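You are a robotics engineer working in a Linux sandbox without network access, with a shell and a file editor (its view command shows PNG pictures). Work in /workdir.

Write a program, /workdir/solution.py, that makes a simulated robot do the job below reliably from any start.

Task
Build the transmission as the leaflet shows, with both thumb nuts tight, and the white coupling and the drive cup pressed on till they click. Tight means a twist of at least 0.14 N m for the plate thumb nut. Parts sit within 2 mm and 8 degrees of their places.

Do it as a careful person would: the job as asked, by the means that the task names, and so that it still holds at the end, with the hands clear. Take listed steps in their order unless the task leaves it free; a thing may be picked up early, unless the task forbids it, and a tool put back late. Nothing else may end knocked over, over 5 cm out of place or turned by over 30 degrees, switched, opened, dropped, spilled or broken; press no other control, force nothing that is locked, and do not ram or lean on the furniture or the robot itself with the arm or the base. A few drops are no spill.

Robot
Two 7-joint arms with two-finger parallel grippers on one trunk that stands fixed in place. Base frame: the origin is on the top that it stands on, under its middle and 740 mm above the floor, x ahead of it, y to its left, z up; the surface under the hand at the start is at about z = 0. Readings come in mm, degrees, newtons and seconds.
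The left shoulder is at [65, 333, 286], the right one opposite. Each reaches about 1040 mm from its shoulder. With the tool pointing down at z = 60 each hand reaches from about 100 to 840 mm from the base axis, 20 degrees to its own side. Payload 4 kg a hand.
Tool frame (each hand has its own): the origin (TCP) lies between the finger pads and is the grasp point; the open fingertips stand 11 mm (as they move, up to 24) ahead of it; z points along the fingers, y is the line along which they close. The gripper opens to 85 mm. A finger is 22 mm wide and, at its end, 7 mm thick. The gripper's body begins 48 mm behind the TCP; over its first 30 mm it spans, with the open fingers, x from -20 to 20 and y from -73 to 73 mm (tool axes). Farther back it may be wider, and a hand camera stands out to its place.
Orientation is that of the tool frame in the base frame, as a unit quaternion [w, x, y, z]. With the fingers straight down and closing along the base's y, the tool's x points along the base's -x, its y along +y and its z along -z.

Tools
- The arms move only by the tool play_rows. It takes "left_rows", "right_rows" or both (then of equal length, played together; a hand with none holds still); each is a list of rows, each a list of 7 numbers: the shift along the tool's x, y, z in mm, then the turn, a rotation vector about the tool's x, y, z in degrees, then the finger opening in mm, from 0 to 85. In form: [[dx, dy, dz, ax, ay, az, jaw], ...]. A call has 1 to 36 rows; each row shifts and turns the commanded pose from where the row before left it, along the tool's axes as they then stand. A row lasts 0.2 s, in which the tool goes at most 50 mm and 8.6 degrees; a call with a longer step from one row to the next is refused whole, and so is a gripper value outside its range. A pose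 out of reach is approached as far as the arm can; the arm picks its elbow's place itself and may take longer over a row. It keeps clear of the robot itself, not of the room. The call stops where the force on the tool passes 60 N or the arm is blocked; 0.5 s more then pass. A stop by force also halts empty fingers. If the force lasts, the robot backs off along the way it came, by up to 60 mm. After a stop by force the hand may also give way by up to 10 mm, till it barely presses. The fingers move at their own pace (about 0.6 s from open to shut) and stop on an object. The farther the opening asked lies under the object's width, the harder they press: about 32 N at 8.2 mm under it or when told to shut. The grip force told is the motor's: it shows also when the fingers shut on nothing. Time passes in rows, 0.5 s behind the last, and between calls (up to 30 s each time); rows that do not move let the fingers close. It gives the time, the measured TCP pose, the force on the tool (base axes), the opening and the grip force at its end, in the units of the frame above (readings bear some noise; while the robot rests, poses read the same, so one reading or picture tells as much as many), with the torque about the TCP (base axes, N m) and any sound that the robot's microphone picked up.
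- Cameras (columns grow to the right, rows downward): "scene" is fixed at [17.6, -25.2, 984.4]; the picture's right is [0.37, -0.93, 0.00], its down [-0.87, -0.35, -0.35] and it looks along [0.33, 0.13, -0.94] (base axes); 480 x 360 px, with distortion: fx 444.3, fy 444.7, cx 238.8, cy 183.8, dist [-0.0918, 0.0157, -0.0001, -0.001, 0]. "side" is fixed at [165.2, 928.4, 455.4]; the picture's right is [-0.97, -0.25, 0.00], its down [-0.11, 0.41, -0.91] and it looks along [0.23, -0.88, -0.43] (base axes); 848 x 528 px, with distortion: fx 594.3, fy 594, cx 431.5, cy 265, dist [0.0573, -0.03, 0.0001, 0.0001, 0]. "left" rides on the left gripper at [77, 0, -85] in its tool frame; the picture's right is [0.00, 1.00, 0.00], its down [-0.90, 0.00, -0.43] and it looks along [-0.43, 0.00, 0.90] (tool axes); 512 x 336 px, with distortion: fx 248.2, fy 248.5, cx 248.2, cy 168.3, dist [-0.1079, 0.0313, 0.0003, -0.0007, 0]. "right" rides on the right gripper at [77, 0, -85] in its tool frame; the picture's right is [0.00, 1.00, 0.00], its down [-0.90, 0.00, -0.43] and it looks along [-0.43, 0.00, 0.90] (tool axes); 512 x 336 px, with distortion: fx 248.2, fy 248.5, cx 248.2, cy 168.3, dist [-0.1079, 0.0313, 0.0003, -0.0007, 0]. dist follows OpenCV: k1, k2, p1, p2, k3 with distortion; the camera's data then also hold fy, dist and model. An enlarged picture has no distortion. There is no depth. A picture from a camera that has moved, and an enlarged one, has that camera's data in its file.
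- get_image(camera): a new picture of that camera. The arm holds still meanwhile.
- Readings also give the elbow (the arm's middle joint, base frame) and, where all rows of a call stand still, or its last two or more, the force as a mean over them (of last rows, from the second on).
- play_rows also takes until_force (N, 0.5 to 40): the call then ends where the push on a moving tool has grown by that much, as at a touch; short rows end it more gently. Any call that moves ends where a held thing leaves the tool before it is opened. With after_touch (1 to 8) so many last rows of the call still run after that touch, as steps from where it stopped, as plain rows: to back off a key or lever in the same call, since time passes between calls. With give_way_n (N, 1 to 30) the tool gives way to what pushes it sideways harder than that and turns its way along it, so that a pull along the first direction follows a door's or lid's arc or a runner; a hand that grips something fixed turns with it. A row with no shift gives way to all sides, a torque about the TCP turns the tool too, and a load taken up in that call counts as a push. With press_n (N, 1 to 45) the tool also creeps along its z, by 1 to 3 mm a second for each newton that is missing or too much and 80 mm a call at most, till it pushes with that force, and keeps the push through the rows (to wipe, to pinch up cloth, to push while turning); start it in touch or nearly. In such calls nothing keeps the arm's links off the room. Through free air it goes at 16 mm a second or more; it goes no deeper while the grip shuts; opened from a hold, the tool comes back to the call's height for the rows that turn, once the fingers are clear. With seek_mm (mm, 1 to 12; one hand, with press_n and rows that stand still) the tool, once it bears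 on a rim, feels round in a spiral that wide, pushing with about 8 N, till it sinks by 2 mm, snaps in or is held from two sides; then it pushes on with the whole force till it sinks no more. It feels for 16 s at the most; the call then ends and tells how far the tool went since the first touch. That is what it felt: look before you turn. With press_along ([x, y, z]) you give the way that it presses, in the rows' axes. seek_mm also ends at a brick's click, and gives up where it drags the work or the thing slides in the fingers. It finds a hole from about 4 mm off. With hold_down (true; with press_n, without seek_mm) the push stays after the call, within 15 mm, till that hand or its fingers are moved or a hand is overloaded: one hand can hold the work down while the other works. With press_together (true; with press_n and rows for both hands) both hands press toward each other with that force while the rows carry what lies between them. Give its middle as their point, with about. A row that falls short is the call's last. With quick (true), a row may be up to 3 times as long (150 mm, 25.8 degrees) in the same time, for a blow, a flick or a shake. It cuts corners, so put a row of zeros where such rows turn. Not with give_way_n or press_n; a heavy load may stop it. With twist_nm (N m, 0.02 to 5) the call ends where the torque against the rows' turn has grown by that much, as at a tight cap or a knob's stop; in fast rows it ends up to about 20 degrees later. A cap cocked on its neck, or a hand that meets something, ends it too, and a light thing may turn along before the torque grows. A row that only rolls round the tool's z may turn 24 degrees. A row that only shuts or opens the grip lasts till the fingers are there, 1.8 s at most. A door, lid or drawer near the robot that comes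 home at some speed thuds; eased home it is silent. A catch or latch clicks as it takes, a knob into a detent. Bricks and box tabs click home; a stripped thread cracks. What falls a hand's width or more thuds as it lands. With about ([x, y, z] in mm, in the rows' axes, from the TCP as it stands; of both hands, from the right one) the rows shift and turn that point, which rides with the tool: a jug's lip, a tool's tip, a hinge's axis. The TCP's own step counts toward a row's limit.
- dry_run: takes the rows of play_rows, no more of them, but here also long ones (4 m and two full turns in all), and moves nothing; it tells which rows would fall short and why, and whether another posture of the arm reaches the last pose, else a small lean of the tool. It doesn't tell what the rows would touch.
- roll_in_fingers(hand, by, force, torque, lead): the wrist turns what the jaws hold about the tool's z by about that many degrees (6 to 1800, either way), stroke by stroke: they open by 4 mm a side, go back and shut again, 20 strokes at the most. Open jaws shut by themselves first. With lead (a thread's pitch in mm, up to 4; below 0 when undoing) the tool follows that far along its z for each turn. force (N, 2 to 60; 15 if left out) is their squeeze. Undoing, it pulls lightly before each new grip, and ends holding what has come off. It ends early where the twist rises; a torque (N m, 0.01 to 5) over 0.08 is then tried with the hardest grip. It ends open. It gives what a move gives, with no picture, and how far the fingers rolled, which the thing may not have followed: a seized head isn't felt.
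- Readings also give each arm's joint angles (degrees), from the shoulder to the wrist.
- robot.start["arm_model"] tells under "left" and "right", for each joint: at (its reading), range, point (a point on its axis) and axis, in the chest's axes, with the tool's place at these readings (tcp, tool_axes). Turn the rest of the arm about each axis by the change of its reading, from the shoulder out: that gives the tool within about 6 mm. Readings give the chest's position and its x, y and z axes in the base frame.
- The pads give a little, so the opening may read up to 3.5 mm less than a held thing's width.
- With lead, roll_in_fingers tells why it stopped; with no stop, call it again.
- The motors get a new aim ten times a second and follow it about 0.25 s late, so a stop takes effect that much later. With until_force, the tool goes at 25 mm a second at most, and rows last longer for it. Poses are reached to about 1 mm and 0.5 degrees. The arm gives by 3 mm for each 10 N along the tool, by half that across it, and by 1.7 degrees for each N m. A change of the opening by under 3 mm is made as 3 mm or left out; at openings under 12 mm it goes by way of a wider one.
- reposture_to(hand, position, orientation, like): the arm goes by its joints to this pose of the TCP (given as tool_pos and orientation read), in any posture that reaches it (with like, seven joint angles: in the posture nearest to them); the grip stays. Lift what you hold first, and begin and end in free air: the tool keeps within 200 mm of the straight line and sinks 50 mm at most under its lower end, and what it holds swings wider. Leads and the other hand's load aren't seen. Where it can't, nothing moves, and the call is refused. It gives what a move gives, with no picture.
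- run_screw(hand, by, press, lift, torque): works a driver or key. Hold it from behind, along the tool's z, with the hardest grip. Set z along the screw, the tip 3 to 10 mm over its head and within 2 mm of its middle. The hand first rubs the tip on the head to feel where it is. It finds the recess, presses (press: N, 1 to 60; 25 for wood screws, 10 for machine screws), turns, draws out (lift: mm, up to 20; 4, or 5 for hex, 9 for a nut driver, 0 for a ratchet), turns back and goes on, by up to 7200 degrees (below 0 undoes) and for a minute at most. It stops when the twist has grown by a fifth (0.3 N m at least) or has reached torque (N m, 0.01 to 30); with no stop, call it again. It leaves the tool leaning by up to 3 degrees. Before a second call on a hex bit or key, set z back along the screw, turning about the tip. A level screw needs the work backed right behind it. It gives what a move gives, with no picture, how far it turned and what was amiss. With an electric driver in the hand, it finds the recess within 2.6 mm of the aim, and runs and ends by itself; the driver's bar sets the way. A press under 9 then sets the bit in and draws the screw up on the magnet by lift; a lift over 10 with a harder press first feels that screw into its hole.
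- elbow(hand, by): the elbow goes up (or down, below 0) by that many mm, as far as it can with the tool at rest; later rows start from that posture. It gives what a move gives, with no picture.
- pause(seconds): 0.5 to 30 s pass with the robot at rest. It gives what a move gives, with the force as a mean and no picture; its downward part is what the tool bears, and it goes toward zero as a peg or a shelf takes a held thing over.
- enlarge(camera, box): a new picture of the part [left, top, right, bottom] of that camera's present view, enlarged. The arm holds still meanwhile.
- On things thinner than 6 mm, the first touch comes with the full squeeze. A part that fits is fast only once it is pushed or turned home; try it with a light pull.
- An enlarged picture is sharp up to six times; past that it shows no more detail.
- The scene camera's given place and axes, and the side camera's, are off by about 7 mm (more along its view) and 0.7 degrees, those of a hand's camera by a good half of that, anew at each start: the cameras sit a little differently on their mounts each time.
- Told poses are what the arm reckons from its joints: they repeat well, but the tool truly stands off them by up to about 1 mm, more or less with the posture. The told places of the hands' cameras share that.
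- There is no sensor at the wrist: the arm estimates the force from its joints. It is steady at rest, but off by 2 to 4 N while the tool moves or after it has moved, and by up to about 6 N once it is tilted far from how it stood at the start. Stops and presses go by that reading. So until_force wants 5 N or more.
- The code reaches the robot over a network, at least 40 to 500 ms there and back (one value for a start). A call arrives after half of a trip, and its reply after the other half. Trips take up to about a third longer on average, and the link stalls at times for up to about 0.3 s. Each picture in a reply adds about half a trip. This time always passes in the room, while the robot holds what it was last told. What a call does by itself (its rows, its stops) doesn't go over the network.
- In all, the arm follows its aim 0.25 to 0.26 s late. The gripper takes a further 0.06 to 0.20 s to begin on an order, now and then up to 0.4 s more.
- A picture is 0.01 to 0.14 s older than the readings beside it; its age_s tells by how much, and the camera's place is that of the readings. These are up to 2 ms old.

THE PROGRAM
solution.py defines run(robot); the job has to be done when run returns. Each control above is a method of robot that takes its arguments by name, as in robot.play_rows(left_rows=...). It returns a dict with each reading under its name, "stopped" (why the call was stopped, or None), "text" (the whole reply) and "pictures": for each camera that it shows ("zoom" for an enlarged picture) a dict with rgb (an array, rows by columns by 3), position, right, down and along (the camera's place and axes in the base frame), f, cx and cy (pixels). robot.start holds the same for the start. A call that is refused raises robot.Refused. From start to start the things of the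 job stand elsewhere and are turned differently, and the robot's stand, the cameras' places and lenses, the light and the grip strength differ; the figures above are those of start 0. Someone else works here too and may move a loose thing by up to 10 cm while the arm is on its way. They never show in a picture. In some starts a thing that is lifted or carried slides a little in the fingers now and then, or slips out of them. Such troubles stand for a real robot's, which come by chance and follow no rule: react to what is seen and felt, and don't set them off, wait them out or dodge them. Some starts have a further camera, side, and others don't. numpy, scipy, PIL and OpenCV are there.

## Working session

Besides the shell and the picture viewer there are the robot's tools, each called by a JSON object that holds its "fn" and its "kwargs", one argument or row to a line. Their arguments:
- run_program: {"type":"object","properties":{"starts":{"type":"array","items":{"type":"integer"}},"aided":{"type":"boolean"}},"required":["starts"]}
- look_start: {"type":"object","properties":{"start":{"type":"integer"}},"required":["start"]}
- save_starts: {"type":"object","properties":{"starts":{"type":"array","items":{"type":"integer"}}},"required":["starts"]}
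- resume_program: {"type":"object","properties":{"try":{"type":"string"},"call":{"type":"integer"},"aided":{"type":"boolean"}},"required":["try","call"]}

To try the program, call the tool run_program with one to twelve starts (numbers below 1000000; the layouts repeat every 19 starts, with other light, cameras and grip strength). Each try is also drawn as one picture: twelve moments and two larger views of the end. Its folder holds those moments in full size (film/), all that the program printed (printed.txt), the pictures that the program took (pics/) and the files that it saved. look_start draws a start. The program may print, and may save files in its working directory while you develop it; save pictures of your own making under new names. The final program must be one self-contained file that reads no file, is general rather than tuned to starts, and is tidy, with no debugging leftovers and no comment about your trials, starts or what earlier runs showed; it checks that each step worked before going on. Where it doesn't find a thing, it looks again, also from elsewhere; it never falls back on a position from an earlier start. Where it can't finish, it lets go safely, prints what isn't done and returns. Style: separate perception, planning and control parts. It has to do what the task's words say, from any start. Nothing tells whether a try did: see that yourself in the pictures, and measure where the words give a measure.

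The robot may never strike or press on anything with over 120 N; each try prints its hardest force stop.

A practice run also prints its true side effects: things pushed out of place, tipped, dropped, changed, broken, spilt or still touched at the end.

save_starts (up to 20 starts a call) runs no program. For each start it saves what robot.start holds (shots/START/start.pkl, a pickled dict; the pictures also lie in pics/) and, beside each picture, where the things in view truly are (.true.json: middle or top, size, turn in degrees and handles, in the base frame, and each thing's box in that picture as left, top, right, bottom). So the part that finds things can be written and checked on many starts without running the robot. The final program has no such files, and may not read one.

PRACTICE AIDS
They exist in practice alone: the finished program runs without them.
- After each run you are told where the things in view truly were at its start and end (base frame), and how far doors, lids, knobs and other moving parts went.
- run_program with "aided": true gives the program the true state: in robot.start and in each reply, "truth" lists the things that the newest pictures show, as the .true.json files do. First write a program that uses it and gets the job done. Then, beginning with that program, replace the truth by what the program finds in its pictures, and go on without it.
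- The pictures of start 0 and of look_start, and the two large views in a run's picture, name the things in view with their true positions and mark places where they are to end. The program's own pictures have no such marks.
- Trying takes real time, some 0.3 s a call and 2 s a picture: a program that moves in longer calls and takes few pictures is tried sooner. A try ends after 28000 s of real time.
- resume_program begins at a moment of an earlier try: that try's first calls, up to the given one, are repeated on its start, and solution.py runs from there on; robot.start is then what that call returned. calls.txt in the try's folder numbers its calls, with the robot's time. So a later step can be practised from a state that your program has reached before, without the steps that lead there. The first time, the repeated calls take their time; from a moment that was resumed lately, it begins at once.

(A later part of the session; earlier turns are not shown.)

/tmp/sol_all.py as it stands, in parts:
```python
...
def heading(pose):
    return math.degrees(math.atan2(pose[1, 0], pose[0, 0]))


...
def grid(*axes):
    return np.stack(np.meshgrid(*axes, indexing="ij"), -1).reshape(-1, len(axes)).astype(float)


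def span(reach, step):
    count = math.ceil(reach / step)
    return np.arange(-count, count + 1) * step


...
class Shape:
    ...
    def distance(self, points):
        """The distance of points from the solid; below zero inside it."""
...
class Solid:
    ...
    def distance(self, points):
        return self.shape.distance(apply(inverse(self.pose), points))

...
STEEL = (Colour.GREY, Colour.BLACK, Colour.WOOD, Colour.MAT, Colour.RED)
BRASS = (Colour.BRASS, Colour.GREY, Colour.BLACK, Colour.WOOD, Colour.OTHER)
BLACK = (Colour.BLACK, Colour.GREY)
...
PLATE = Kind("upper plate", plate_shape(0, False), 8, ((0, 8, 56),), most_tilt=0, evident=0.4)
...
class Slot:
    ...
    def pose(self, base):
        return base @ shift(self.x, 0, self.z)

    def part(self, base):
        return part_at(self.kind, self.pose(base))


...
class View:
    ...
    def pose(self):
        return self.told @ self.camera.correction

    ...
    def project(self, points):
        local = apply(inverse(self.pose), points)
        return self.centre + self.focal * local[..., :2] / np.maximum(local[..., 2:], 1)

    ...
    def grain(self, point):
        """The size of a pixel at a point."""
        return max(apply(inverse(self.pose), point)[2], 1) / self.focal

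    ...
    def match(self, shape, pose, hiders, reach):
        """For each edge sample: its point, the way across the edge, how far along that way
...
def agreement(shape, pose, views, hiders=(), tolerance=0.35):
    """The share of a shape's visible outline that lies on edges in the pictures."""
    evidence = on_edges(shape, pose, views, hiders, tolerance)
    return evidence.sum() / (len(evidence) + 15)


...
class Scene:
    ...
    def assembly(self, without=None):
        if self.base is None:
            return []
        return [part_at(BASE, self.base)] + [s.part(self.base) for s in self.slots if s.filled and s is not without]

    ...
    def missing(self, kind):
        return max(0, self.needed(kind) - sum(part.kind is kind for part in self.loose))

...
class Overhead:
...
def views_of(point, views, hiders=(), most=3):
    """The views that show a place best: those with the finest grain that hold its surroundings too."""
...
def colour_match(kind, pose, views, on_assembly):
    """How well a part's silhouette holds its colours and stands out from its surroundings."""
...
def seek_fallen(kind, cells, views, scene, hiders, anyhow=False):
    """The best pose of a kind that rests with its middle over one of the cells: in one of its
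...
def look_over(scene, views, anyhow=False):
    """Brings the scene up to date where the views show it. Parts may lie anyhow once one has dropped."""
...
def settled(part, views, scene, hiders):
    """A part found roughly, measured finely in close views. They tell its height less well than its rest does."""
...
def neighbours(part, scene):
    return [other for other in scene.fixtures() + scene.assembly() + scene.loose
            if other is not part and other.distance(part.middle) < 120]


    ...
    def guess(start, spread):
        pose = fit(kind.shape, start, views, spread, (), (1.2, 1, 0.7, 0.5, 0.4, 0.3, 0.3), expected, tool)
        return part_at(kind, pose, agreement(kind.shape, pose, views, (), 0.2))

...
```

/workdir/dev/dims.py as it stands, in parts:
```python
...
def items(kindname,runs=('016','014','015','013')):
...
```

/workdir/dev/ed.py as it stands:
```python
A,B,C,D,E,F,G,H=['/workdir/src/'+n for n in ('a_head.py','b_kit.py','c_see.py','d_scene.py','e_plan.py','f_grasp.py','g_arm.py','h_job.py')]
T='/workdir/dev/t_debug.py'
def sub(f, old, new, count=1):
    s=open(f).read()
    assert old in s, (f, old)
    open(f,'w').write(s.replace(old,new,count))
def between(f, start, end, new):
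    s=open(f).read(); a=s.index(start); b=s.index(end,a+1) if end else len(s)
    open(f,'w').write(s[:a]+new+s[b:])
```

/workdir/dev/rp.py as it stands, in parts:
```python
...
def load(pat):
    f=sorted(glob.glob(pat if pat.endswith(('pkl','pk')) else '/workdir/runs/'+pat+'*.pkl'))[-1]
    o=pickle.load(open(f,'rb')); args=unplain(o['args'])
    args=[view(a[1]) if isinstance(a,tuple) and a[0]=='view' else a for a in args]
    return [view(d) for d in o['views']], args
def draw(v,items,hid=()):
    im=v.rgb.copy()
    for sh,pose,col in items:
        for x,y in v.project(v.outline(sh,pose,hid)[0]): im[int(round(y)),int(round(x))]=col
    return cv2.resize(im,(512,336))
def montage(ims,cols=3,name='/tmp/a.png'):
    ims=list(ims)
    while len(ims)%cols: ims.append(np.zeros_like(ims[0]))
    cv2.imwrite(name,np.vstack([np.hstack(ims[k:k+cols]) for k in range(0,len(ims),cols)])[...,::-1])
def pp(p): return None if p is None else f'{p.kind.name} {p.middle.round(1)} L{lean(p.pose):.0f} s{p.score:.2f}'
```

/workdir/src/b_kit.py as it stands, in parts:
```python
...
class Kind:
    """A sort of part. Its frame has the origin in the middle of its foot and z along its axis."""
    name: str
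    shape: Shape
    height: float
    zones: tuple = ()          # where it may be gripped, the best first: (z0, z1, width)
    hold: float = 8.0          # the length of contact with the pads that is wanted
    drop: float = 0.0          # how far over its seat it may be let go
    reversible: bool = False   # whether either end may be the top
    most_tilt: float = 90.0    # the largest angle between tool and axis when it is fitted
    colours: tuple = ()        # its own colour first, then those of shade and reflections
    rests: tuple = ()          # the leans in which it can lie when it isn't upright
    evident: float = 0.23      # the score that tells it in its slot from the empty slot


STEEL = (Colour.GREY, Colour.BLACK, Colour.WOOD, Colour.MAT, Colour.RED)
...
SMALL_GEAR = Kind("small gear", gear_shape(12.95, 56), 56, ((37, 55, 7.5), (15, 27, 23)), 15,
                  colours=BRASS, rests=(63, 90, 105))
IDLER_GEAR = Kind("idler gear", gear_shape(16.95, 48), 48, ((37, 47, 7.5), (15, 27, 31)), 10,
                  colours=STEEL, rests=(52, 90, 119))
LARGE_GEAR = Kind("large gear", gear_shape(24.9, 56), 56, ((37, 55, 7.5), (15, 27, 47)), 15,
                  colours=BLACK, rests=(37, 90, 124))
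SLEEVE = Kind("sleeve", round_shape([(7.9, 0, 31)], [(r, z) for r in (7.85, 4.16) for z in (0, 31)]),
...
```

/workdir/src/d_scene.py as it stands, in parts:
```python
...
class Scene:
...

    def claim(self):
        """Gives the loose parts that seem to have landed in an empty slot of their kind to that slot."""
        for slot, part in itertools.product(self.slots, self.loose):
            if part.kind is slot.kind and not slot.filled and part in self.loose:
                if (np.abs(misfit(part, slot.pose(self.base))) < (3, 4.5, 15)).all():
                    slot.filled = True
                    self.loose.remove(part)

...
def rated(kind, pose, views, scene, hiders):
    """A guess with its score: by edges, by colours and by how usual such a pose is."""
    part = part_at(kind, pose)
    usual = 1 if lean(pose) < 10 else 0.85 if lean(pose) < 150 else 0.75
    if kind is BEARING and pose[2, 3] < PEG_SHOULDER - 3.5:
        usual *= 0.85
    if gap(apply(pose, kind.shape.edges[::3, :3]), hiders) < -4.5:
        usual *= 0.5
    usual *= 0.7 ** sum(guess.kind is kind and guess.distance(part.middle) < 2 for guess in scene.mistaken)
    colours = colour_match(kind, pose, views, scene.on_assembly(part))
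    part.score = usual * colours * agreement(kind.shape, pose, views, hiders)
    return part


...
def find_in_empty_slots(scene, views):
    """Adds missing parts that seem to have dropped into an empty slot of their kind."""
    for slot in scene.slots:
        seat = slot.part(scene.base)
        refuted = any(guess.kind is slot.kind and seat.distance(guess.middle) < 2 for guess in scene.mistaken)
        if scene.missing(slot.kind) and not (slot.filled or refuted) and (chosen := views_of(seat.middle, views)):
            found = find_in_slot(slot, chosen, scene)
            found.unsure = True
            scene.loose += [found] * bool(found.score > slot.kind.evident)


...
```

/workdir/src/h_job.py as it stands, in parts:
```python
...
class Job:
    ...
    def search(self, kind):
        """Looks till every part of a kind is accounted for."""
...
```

View /tmp/a.png

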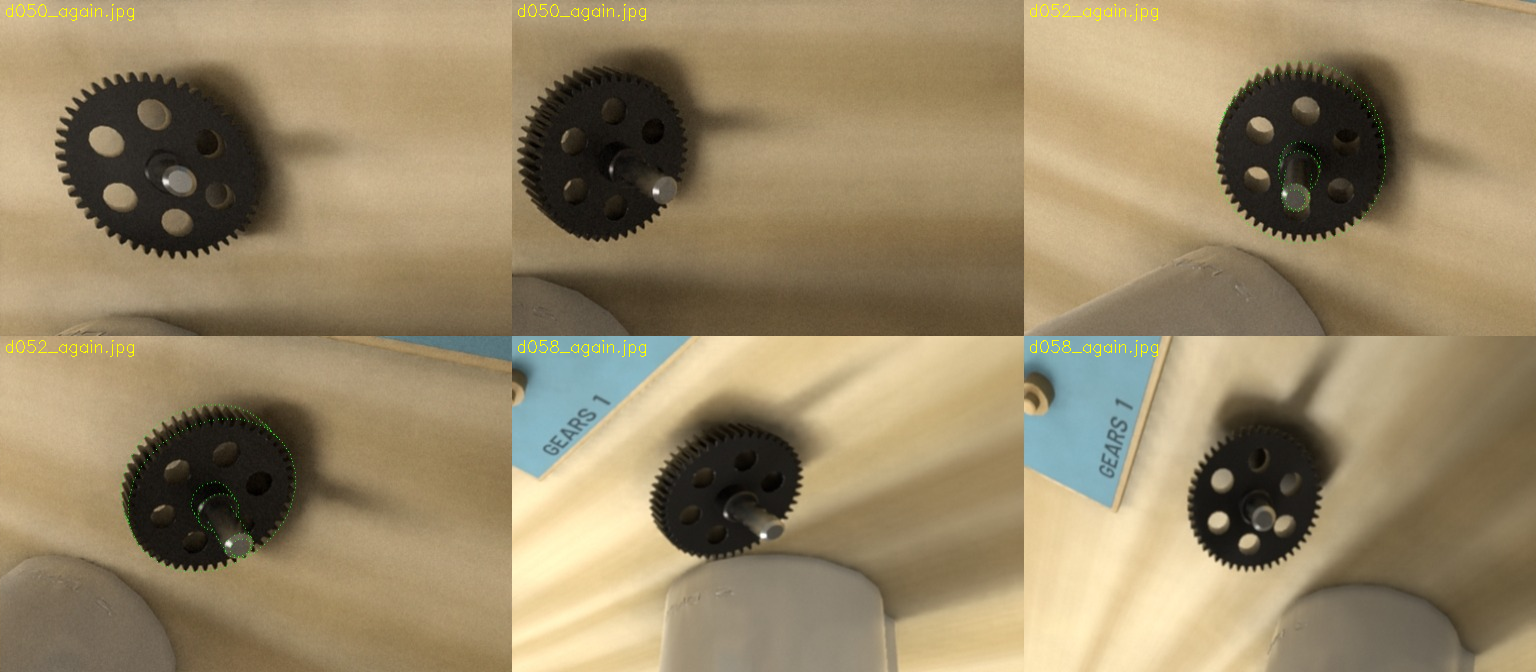

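```bash
cd /workdir/dev; cat > n3_.py <<'E'
from rp import *
ims=[]
for t in sys.argv[1:]:
    vs,(part,scene)=load(t)
    kind=part.kind; part=[p for p in scene.loose if p.kind is kind and np.allclose(p.pose,part.pose)][0]
    hid=neighbours(part,scene)
    def show(n,p): print(t,n,pp(p),p.pose[:3,2],f'agr {agreement(kind.shape,p.pose,vs,hid):.2f} col {colour_match(kind,p.pose,vs,False):.2f}',[round(v.grain(p.middle),2) for v in vs])
    cells = part.middle + grid(span(10, 1.5), span(10, 1.5), [0])
    g=settled(seek_fallen(kind, cells, vs, scene, hid),vs,scene,hid); show('fallen',g)
    for v in vs:
        im=v.rgb.copy(); pts,_,off,w=v.match(kind.shape,g.pose,hid,0.52); e=w*np.exp(-.5*(off/.35)**2)
        for (x,y),q in zip(v.project(pts),e): im[int(round(y)),int(round(x))]=(255*(1-q),255*q,0)
        c=v.project(g.middle).astype(int); c=np.clip(c,(130,130),(380,200)); ims.append(cv2.resize(im[c[1]-130:c[1]+130,c[0]-130:c[0]+130],(520,520),interpolation=0))
montage(ims,3)
E
python3 n3_.py 020_start53/d052 020_start53/d058; grep -h "again large gear" ../runs/017*/printed.txt | grep -o "s0\.[0-9]*" | tr '\n' ' '
```

```text
020_start53/d052 fallen large gear [158.6 282.3  24.9] L37 s0.29 [ 0.03 -0.6   0.8 ] agr 0.43 col 0.75 [np.float64(0.29), np.float64(0.3)]
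020_start53/d058 fallen large gear [154.4 259.5  24.9] L36 s0.19 [-0.03 -0.59  0.8 ] agr 0.40 col 0.72 [np.float64(0.37), np.float64(0.37)]
s0.34 s0.28 s0.41 s0.37 s0.45 s0.40 s0.44 s0.44 s0.44 s0.47 s0.46 s0.45 s0.46 
```

View /tmp/a.png

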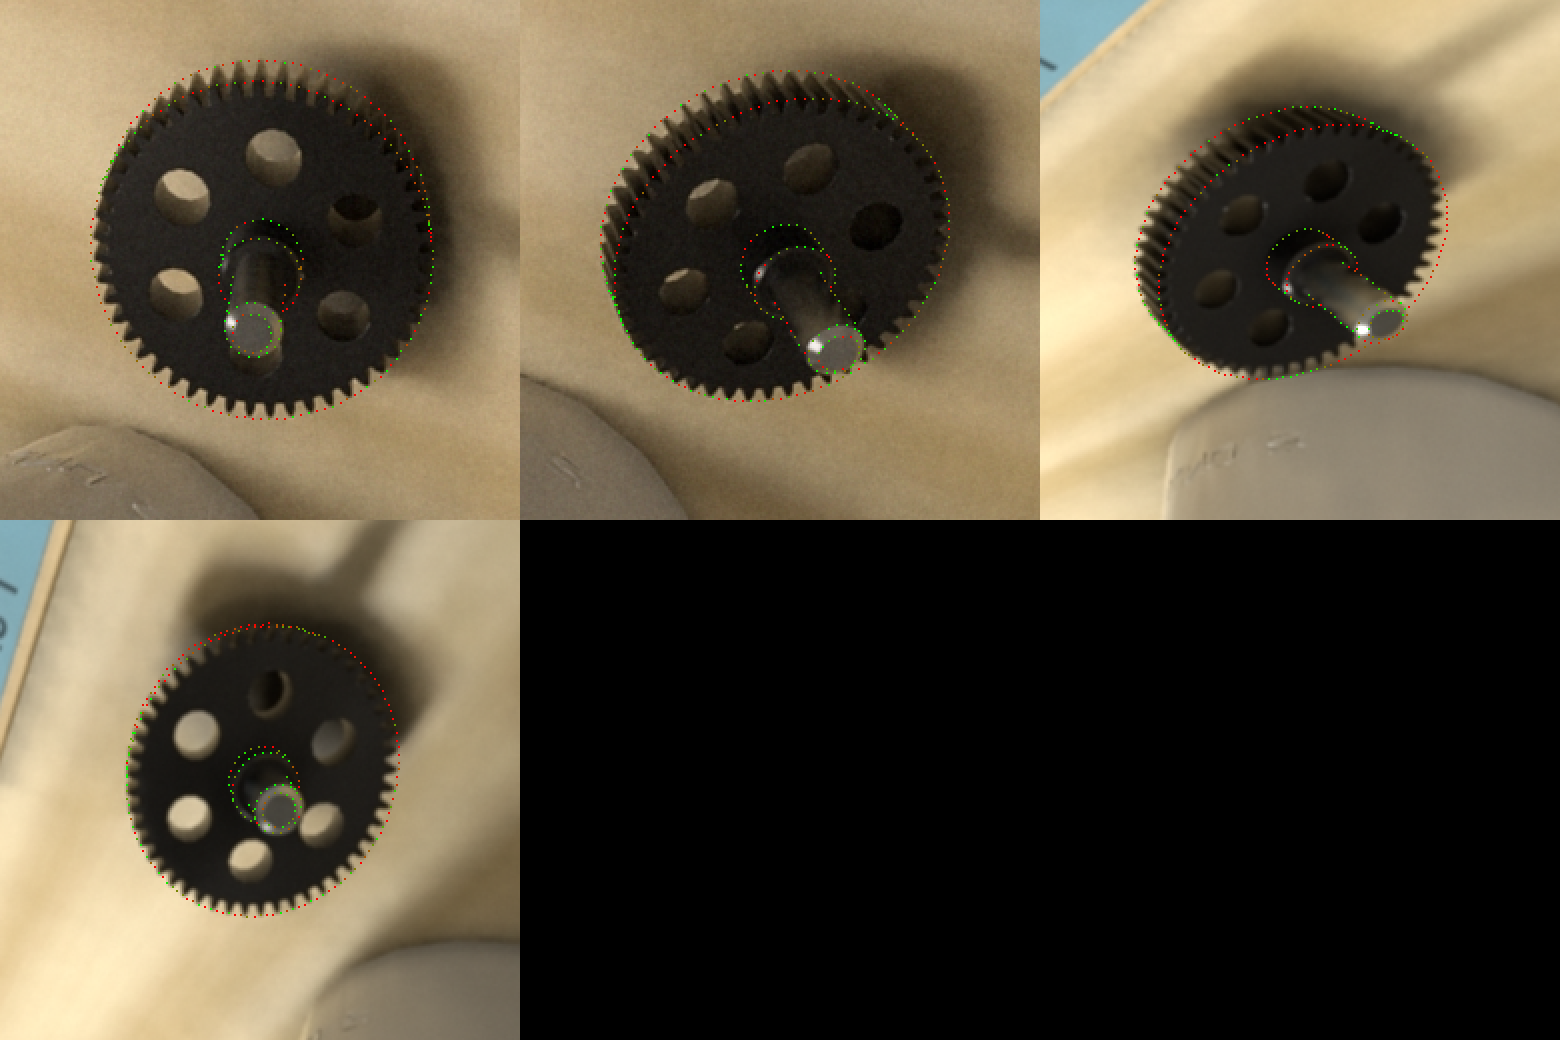

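```bash
cd /workdir; python3 - <<'E'
import re,glob,numpy as np
T={};F={};N={}
name={'bearing':'bearing','small gear':'(motor|small|pinion)','idler gear':'idler','large gear':'large','sleeve':'(sleeve|spacer)','thumb nut':'nut','drive cup':'cup','coupling':'coupling','upper plate':'plate'}
for f in glob.glob('runs/01[6-9]*/printed.txt')+glob.glob('runs/020*/printed.txt'):
    for l in open(f):
        m=re.search(r'again (.*?) (d\d+) \S+ (.*)',l)
        if not m: continue
        k=m[1]
        if m[3].startswith('None'): N.setdefault(k,[]).append(f[5:16]+m[2]); continue
        s=float(re.search(r' s(\d\.\d+)',l)[1]); ln=float(re.search(r'lean (\S+)',l)[1])
        (T if 'truth[' in l or (ln<3 and s>.3) else F).setdefault((k,ln>8),[]).append((s,f[5:16]+m[2]))
for k in sorted(T): print(k,len(T[k]),np.percentile([s for s,_ in T[k]],(0,10,50,100)).round(2))
for k in sorted(F): print('F',k,sorted(F[k])[::-1][:8],len(F[k]))
print({k:len(v) for k,v in N.items()})
E
```

```text
('bearing', False) 208 [0.47 0.67 0.81 0.91]
('coupling', False) 28 [0.47 0.56 0.66 0.75]
('coupling', True) 35 [0.37 0.41 0.51 0.66]
('drive cup', False) 23 [0.43 0.56 0.67 0.77]
('idler gear', False) 34 [0.32 0.41 0.44 0.54]
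('idler gear', True) 5 [0.25 0.27 0.3  0.35]
('large gear', False) 30 [0.35 0.36 0.41 0.47]
('large gear', True) 12 [0.25 0.26 0.31 0.4 ]
('sleeve', False) 53 [0.54 0.6  0.7  0.8 ]
('sleeve', True) 27 [0.23 0.27 0.53 0.64]
('small gear', False) 33 [0.35 0.4  0.52 0.6 ]
('small gear', True) 19 [0.27 0.37 0.44 0.5 ]
('thumb nut', False) 60 [0.46 0.53 0.57 0.68]
('thumb nut', True) 7 [0.4  0.42 0.48 0.57]
('upper plate', False) 35 [0.41 0.67 0.79 0.86]
('upper plate', True) 1 [0.65 0.65 0.65 0.65]
F ('bearing', True) [(0.34, '017_start46d114'), (0.31, '017_start46d110'), (0.28, '017_start46d108'), (0.25, '017_start46d109'), (0.25, '017_start46d107'), (0.23, '017_start46d101'), (0.23, '017_start46d100')] 7
F ('sleeve', False) [(0.22, '017_start51d064')] 1
F ('sleeve', True) [(0.36, '017_start51d052'), (0.21, '017_start51d063'), (0.2, '017_start51d062')] 3
{'sleeve': 1, 'bearing': 3, 'large gear': 2, 'small gear': 1}
```

```bash
cd /workdir/dev; python3 - <<'E'
from ed import *
sub(B,'''    evident: float = 0.23      # the score that tells it in its slot from the empty slot
''','''    evident: float = 0.23      # the score that tells it in its slot from the empty slot
    crisp: float = 1.0         # how much of its outline shows as a clean edge; teeth don't
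''')
sub(B,"colours=BRASS, rests=(63, 90, 105))","colours=BRASS, rests=(63, 90, 105), crisp=0.85)")
sub(B,"colours=STEEL, rests=(52, 90, 119))","colours=STEEL, rests=(52, 90, 119), crisp=0.75)")
sub(B,"colours=BLACK, rests=(37, 90, 124))","colours=BLACK, rests=(37, 90, 124), crisp=0.7)")
sub(D,"    usual *= 0.7 ** sum(guess.kind is kind and guess.distance(part.middle) < 2 for guess in scene.mistaken)\n",
"    usual *= 0.7 ** scene.refuted(part)\n")
sub(D,"agreement(kind.shape, pose, views, hiders)\n    return part","agreement(kind.shape, pose, views, hiders) / kind.crisp\n    return part")
sub(D,'''    def claim(self):''','''    def refuted(self, part):
        """How often a guess like this one has come to nothing."""
        return sum(guess.kind is part.kind and math.dist(guess.middle, part.middle) < 11 for guess in self.mistaken)

    def claim(self):''')
sub(D,'''        refuted = any(guess.kind is slot.kind and seat.distance(guess.middle) < 2 for guess in scene.mistaken)
        if scene.missing(slot.kind) and not (slot.filled or refuted) and (chosen := views_of(seat.middle, views)):
''','''        vacant = scene.missing(slot.kind) and not (slot.filled or scene.refuted(seat))
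        if vacant and (chosen := views_of(seat.middle, views)):
''')
E
cd ..; grep -n -E "small gear|over d" runs/020_start61/printed.txt | cut -c1-230 | sed -n '2,14p'; tail -12 runs/020_start61/printed.txt | cut -c1-100 | grep -v "^ *$" | tail -3
```

```text
34:[163 t321] PLAN small gear 1.6s right from [154.19  75.96  28.18] lean 0 tilt 0 w 7.5 open 23.5 cost 0.0 
35:[168 t330]   again small gear d028 0.1s [155.62  74.96  -0.01] lean 0.1 hd -0.0 moved [ 1.41 -1.05 -0.19] s0.51 truth[small gear d[ 0.6  -2.09 -0.01] tilt0]
39:[181 t348] FORCED DROP small gear [287.81  62.19 126.5 ]
40:small gear: forced drop
42:[200 t374]   over d033 74.5s 12 views; missing ['small gear'] new 
44:[243 t453]   over d035 133.0s 32 views; missing ['small gear'] new 
45:[261 t518]   over d036 8.3s 12 views; missing ['small gear'] new 
46:[277 t557]   over d037 18.1s 12 views; missing ['small gear'] new 
47:[294 t599]   over d038 16.9s 12 views; missing ['small gear'] new 
48:[308 t640]   over d039 12.2s 8 views; missing ['small gear'] new 
49:[325 t685]   over d040 12.6s 12 views; missing ['small gear'] new 
50:[343 t737]   over d041 9.4s 12 views; missing ['small gear'] new 
51:[359 t775]   over d042 26.2s 12 views; missing ['small gear'] new 
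Giving up: the small gear can't be fitted
Not done: small gear, idler gear, large gear, sleeve at the motor end, sleeve at the axle end, upper
TROUBLES 16 ['184:small gear:forced drop', '459:small gear:no small gear is in sight', '717:small ge
```

```bash
cd /workdir/dev; cat > n4_.py <<'E'
from rp import *
vs,args=load(sys.argv[1]); scene=args[0]; p=np.array(eval(sys.argv[2]),float)
ch=views_of(p,vs,[],6); ims=[]
for v in ch:
    c=v.project(p).astype(int); c=np.clip(c,(128,84),(384,250)); ims.append(cv2.resize(v.rgb[c[1]-84:c[1]+84,c[0]-128:c[0]+128],(512,336))); print(v.grain(p))
montage(ims,3)
E
python3 n4_.py 020_start61/d033 "(334,53,23)"
```

```text
0.45839269130613014
0.4590509523294144
0.4453506213012771
```

View /tmp/a.png

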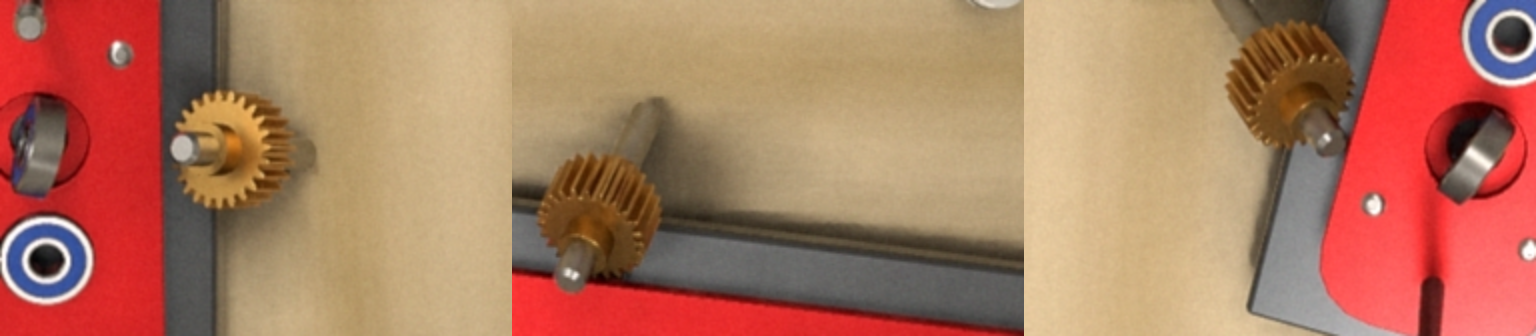

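```bash
cd /workdir/dev; cat > n5_.py <<'E'
from rp import *
vs,args=load(sys.argv[1]); scene=args[0]
allg=[]
g0=sol_all.guess_parts
def gp(*a):
    r=g0(*a); allg.extend((p,a[-1]) for p in r); return r
sol_all.guess_parts=gp
old=list(scene.loose); t=time.time()
sol_all.look_over(scene,vs,True); print(f'{time.time()-t:.0f}s')
miss=sys.argv[2]
L=sorted([x for x in allg if x[0].kind.name==miss],key=lambda x:-x[0].score)[:5]
for p,a in L: print(pp(p),a,p.pose[:3,2],[f'{agreement(p.shape,p.pose,ch,scene.assembly()):.2f} {colour_match(p.kind,p.pose,ch,True):.2f}' for ch in [views_of(p.middle,vs)]])
print('loose',[pp(p) for p in scene.loose if p.kind.name==miss])
ims=[]
for p,a in L[:2]:
  for v in views_of(p.middle,vs):
    c=v.project(p.middle).astype(int); c=np.clip(c,(128,84),(384,250)); ims.append(cv2.resize(draw(v,[(p.shape,p.pose,(0,255,0))])[c[1]-84:c[1]+84,c[0]-128:c[0]+128],(512,336)))
montage(ims,3)
E
export OMP_NUM_THREADS=1 OPENBLAS_NUM_THREADS=1; python3 n5_.py 020_start61/d033 "small gear"
```

```text
46s
small gear [335.2  51.5  23.5] L138 s0.35 True [ 0.57 -0.35 -0.74] ['0.49 0.79']
small gear [335.1  51.5  23.6] L138 s0.34 True [ 0.57 -0.35 -0.74] ['0.49 0.79']
small gear [330.   47.8  27.8] L111 s0.20 False [-0.04 -0.93 -0.36] ['0.27 0.79']
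small gear [330.1  54.3  28. ] L0 s0.11 False [-0.  0.  1.] ['0.27 0.79']
small gear [133.7 111.5  22.6] L2 s0.11 True [-0.04 -0.01  1.  ] ['0.18 0.53']
loose ['small gear [335.2  51.5  23.5] L138 s0.35']
```

View /tmp/a.png

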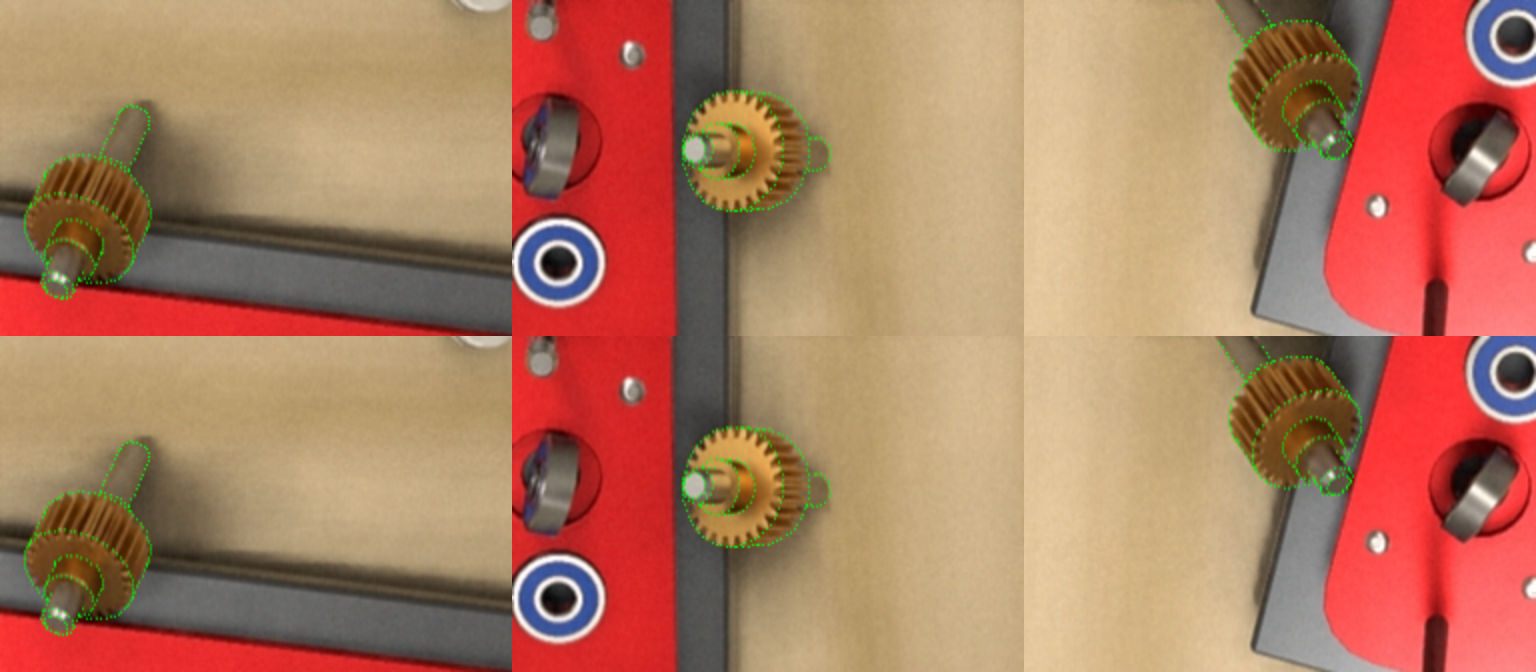

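```bash
cd /workdir; for s in 58 62; do echo == $s; n=$(grep -n "FORCED DROP upper plate" runs/020_start$s/printed.txt | cut -d: -f1); sed -n "$n,\$p" runs/020_start$s/printed.txt | grep -v -E "^ *$|  base d|  hand d|seat d" | cut -c1-200 | head -22; done
```

```text
== 58
[560 t1227] FORCED DROP upper plate [462.72 -57.14 104.82]
upper plate: forced drop
[580 t1258]   over d104 14.5s 12 views; missing [] new upper plate [447. -56.  17.] L0 s0.75 T; thumb nut [204.  51.  17.] L44 s0.31 ;
[580 t1258] NO PLAN upper plate 0.6s
upper plate: the upper plate can't be gripped where it seems to lie
[596 t1300]   over d106 1.5s 12 views; missing [] new 
[596 t1300] NO PLAN upper plate 0.6s
[596 t1300] DRAG upper plate 0.4s left [447.35 -56.09  16.71] [14.11 19.42  0.  ] 0
[618 t1362]   over d108 5.7s 12 views; missing [] new 
[618 t1362] NO PLAN upper plate 0.6s
[618 t1362] DRAG upper plate 0.4s left [450.07 -53.67  15.67] [14.11 19.42  0.  ] 0
[640 t1428]   over d110 1.4s 12 views; missing [] new upper plate [452. -49.  18.] L0 s0.77 T;
[640 t1428] NO PLAN upper plate 0.7s
[640 t1428] DRAG upper plate 0.5s left [452.38 -49.26  17.77] [-14.11  19.42   0.  ] 0
[662 t1489]   over d112 1.5s 12 views; missing [] new upper plate [446. -40.  18.] L0 s0.77 T;
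[662 t1489] NO PLAN upper plate 0.8s
[662 t1489] DRAG upper plate 0.5s left [446.11 -40.26  17.6 ] [-14.11  19.42   0.  ] 0
[683 t1547]   over d114 1.6s 12 views; missing [] new upper plate [445. -41.  13.] L0 s0.76 T;
[683 t1547] NO PLAN upper plate 0.6s
[683 t1547] DRAG upper plate 0.5s left [445.22 -40.65  12.55] [-19.42  14.11   0.  ] 0
[705 t1609]   over d116 1.7s 12 views; missing [] new 
[705 t1609] NO PLAN upper plate 0.7s
== 62
[542 t921] FORCED DROP upper plate [350.48 -12.46 105.43]
upper plate: forced drop
[561 t946]   over d111 6.0s 12 views; missing [] new upper plate [371. -15.  17.] L28 s0.92 T;
[561 t946] NO PLAN upper plate 0.1s
upper plate: the upper plate can't be gripped where it seems to lie
[577 t975]   over d113 5.5s 12 views; missing [] new 
[577 t975] NO PLAN upper plate 0.1s
[577 t975] DRAG upper plate 0.6s left [370.47 -15.02  16.32] [22.83  7.42  0.  ] 0
[599 t1016]   over d115 5.5s 12 views; missing [] new 
[599 t1016] NO PLAN upper plate 0.1s
[599 t1016] DRAG upper plate 0.7s left [370.75 -15.09  17.15] [22.83  7.42  0.  ] 0
[621 t1057]   over d117 5.3s 12 views; missing [] new 
[621 t1057] NO PLAN upper plate 0.1s
[621 t1057] DRAG upper plate 0.6s left [371.35 -15.16  16.22] [22.83  7.42  0.  ] 0
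[643 t1097]   over d119 5.2s 12 views; missing [] new 
[643 t1097] NO PLAN upper plate 0.1s
[643 t1097] DRAG upper plate 0.7s left [371.64 -15.1   16.4 ] [22.83  7.42  0.  ] 0
[665 t1138]   over d121 5.2s 12 views; missing [] new 
[665 t1138] NO PLAN upper plate 0.1s
[665 t1138] DRAG upper plate 0.6s left [371.82 -14.97  16.29] [22.83  7.42  0.  ] 0
[687 t1178]   over d123 5.7s 12 views; missing [] new 
[687 t1178] NO PLAN upper plate 0.1s
```

```bash
cd /workdir/dev; cat > n4_.py <<'E'
from rp import *
ims=[]
for t in sys.argv[1:]:
    vs,args=load(t); scene=args[0]; look_over(scene,vs,True)
    p=[q for q in scene.loose if q.kind is PLATE][0]; print(pp(p),heading(p.pose),'edges',scene.right,scene.left,scene.far,'leaflet',scene.leaflet.pose[:3,3])
    for v in views_of(p.middle,vs,[],3): ims.append(draw(v,[(p.shape,p.pose,(0,255,0))]))
montage(ims,3)
E
python3 n4_.py 020_start58/d106 020_start58/d116 020_start62/d113; grep -E "^(579|58[0-9]) " ../runs/020_start62/log.txt | cut -c1-220
```

```text
upper plate [447.3 -56.1  16.7] L0 s0.73 -83.60513632052522 edges -570.0 640.0 648.0 leaflet [476.  20.   0.]
upper plate [445.2 -40.4  12.1] L0 s0.77 -86.18417114095323 edges -570.0 640.0 648.0 leaflet [476.  20.   0.]
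upper plate [370.5 -15.   16.3] L28 s0.92 -87.17531951516246 edges -620.0 588.0 640.0 leaflet [501.45 -30.     0.  ]
579 t985.6 play_rows left [ -6.66  -0.03 103.8    0.12  -0.06   5.05] 0.0 {} -> [370.2 -14.9 132. ] F[ 1.4 -1.2  2.2] M[ 0.29  0.36 -0.05] w0.0 {}
580 t987.3 play_rows left [ 0.2   0.06 73.69 -0.09 -0.07 -0.04] 0.0 {} -> [370.  -13.7  57.5] F[ 0.8 -2.8  2.7] M[0.25 0.13 0.04] w0.0 {}
581 t989.4 play_rows left [-0.09  0.13 15.8  -0.07 -0.05  0.01] 0.0 {'until_force': 6.0} -> [370.7 -14.   49.1] F[ 2.  -1.2  3.7] M[0.05 0.06 0.05] w0.0 {'stopped': "stopped in row 7 (left hand): the force on the tool ch
582 t992.5 play_rows left [13.07 20.13 -0.    0.    0.    0.  ] 0.0 {'press_n': 6.0} -> [393.2  -6.6  36.9] F[ 1.1 -4.2  1.9] M[ 0.59  0.23 -0.06] w0.0 {}
583 t994.3 play_rows left [  0.     0.   -87.09   0.     0.    -0.  ] 0.0 {} -> [393.   -6.4 123.2] F[ 2.4 -3.  -0.5] M[0.47 0.48 0.02] w0.0 {}
584 t996.0 play_rows left [0. 0. 0. 0. 0. 0.] 85.0 {} -> [393.   -6.5 123.5] F[ 2.4 -3.1 -0.5] M[0.46 0.5  0.  ] w85.0 {}
585 t1000.5 reposture_to left   {} -> [377.  -13.9 235.4] F[ 1.3 -2.9 -0.9] M[ 0.37  0.4  -0.04] w85.0 {}
```

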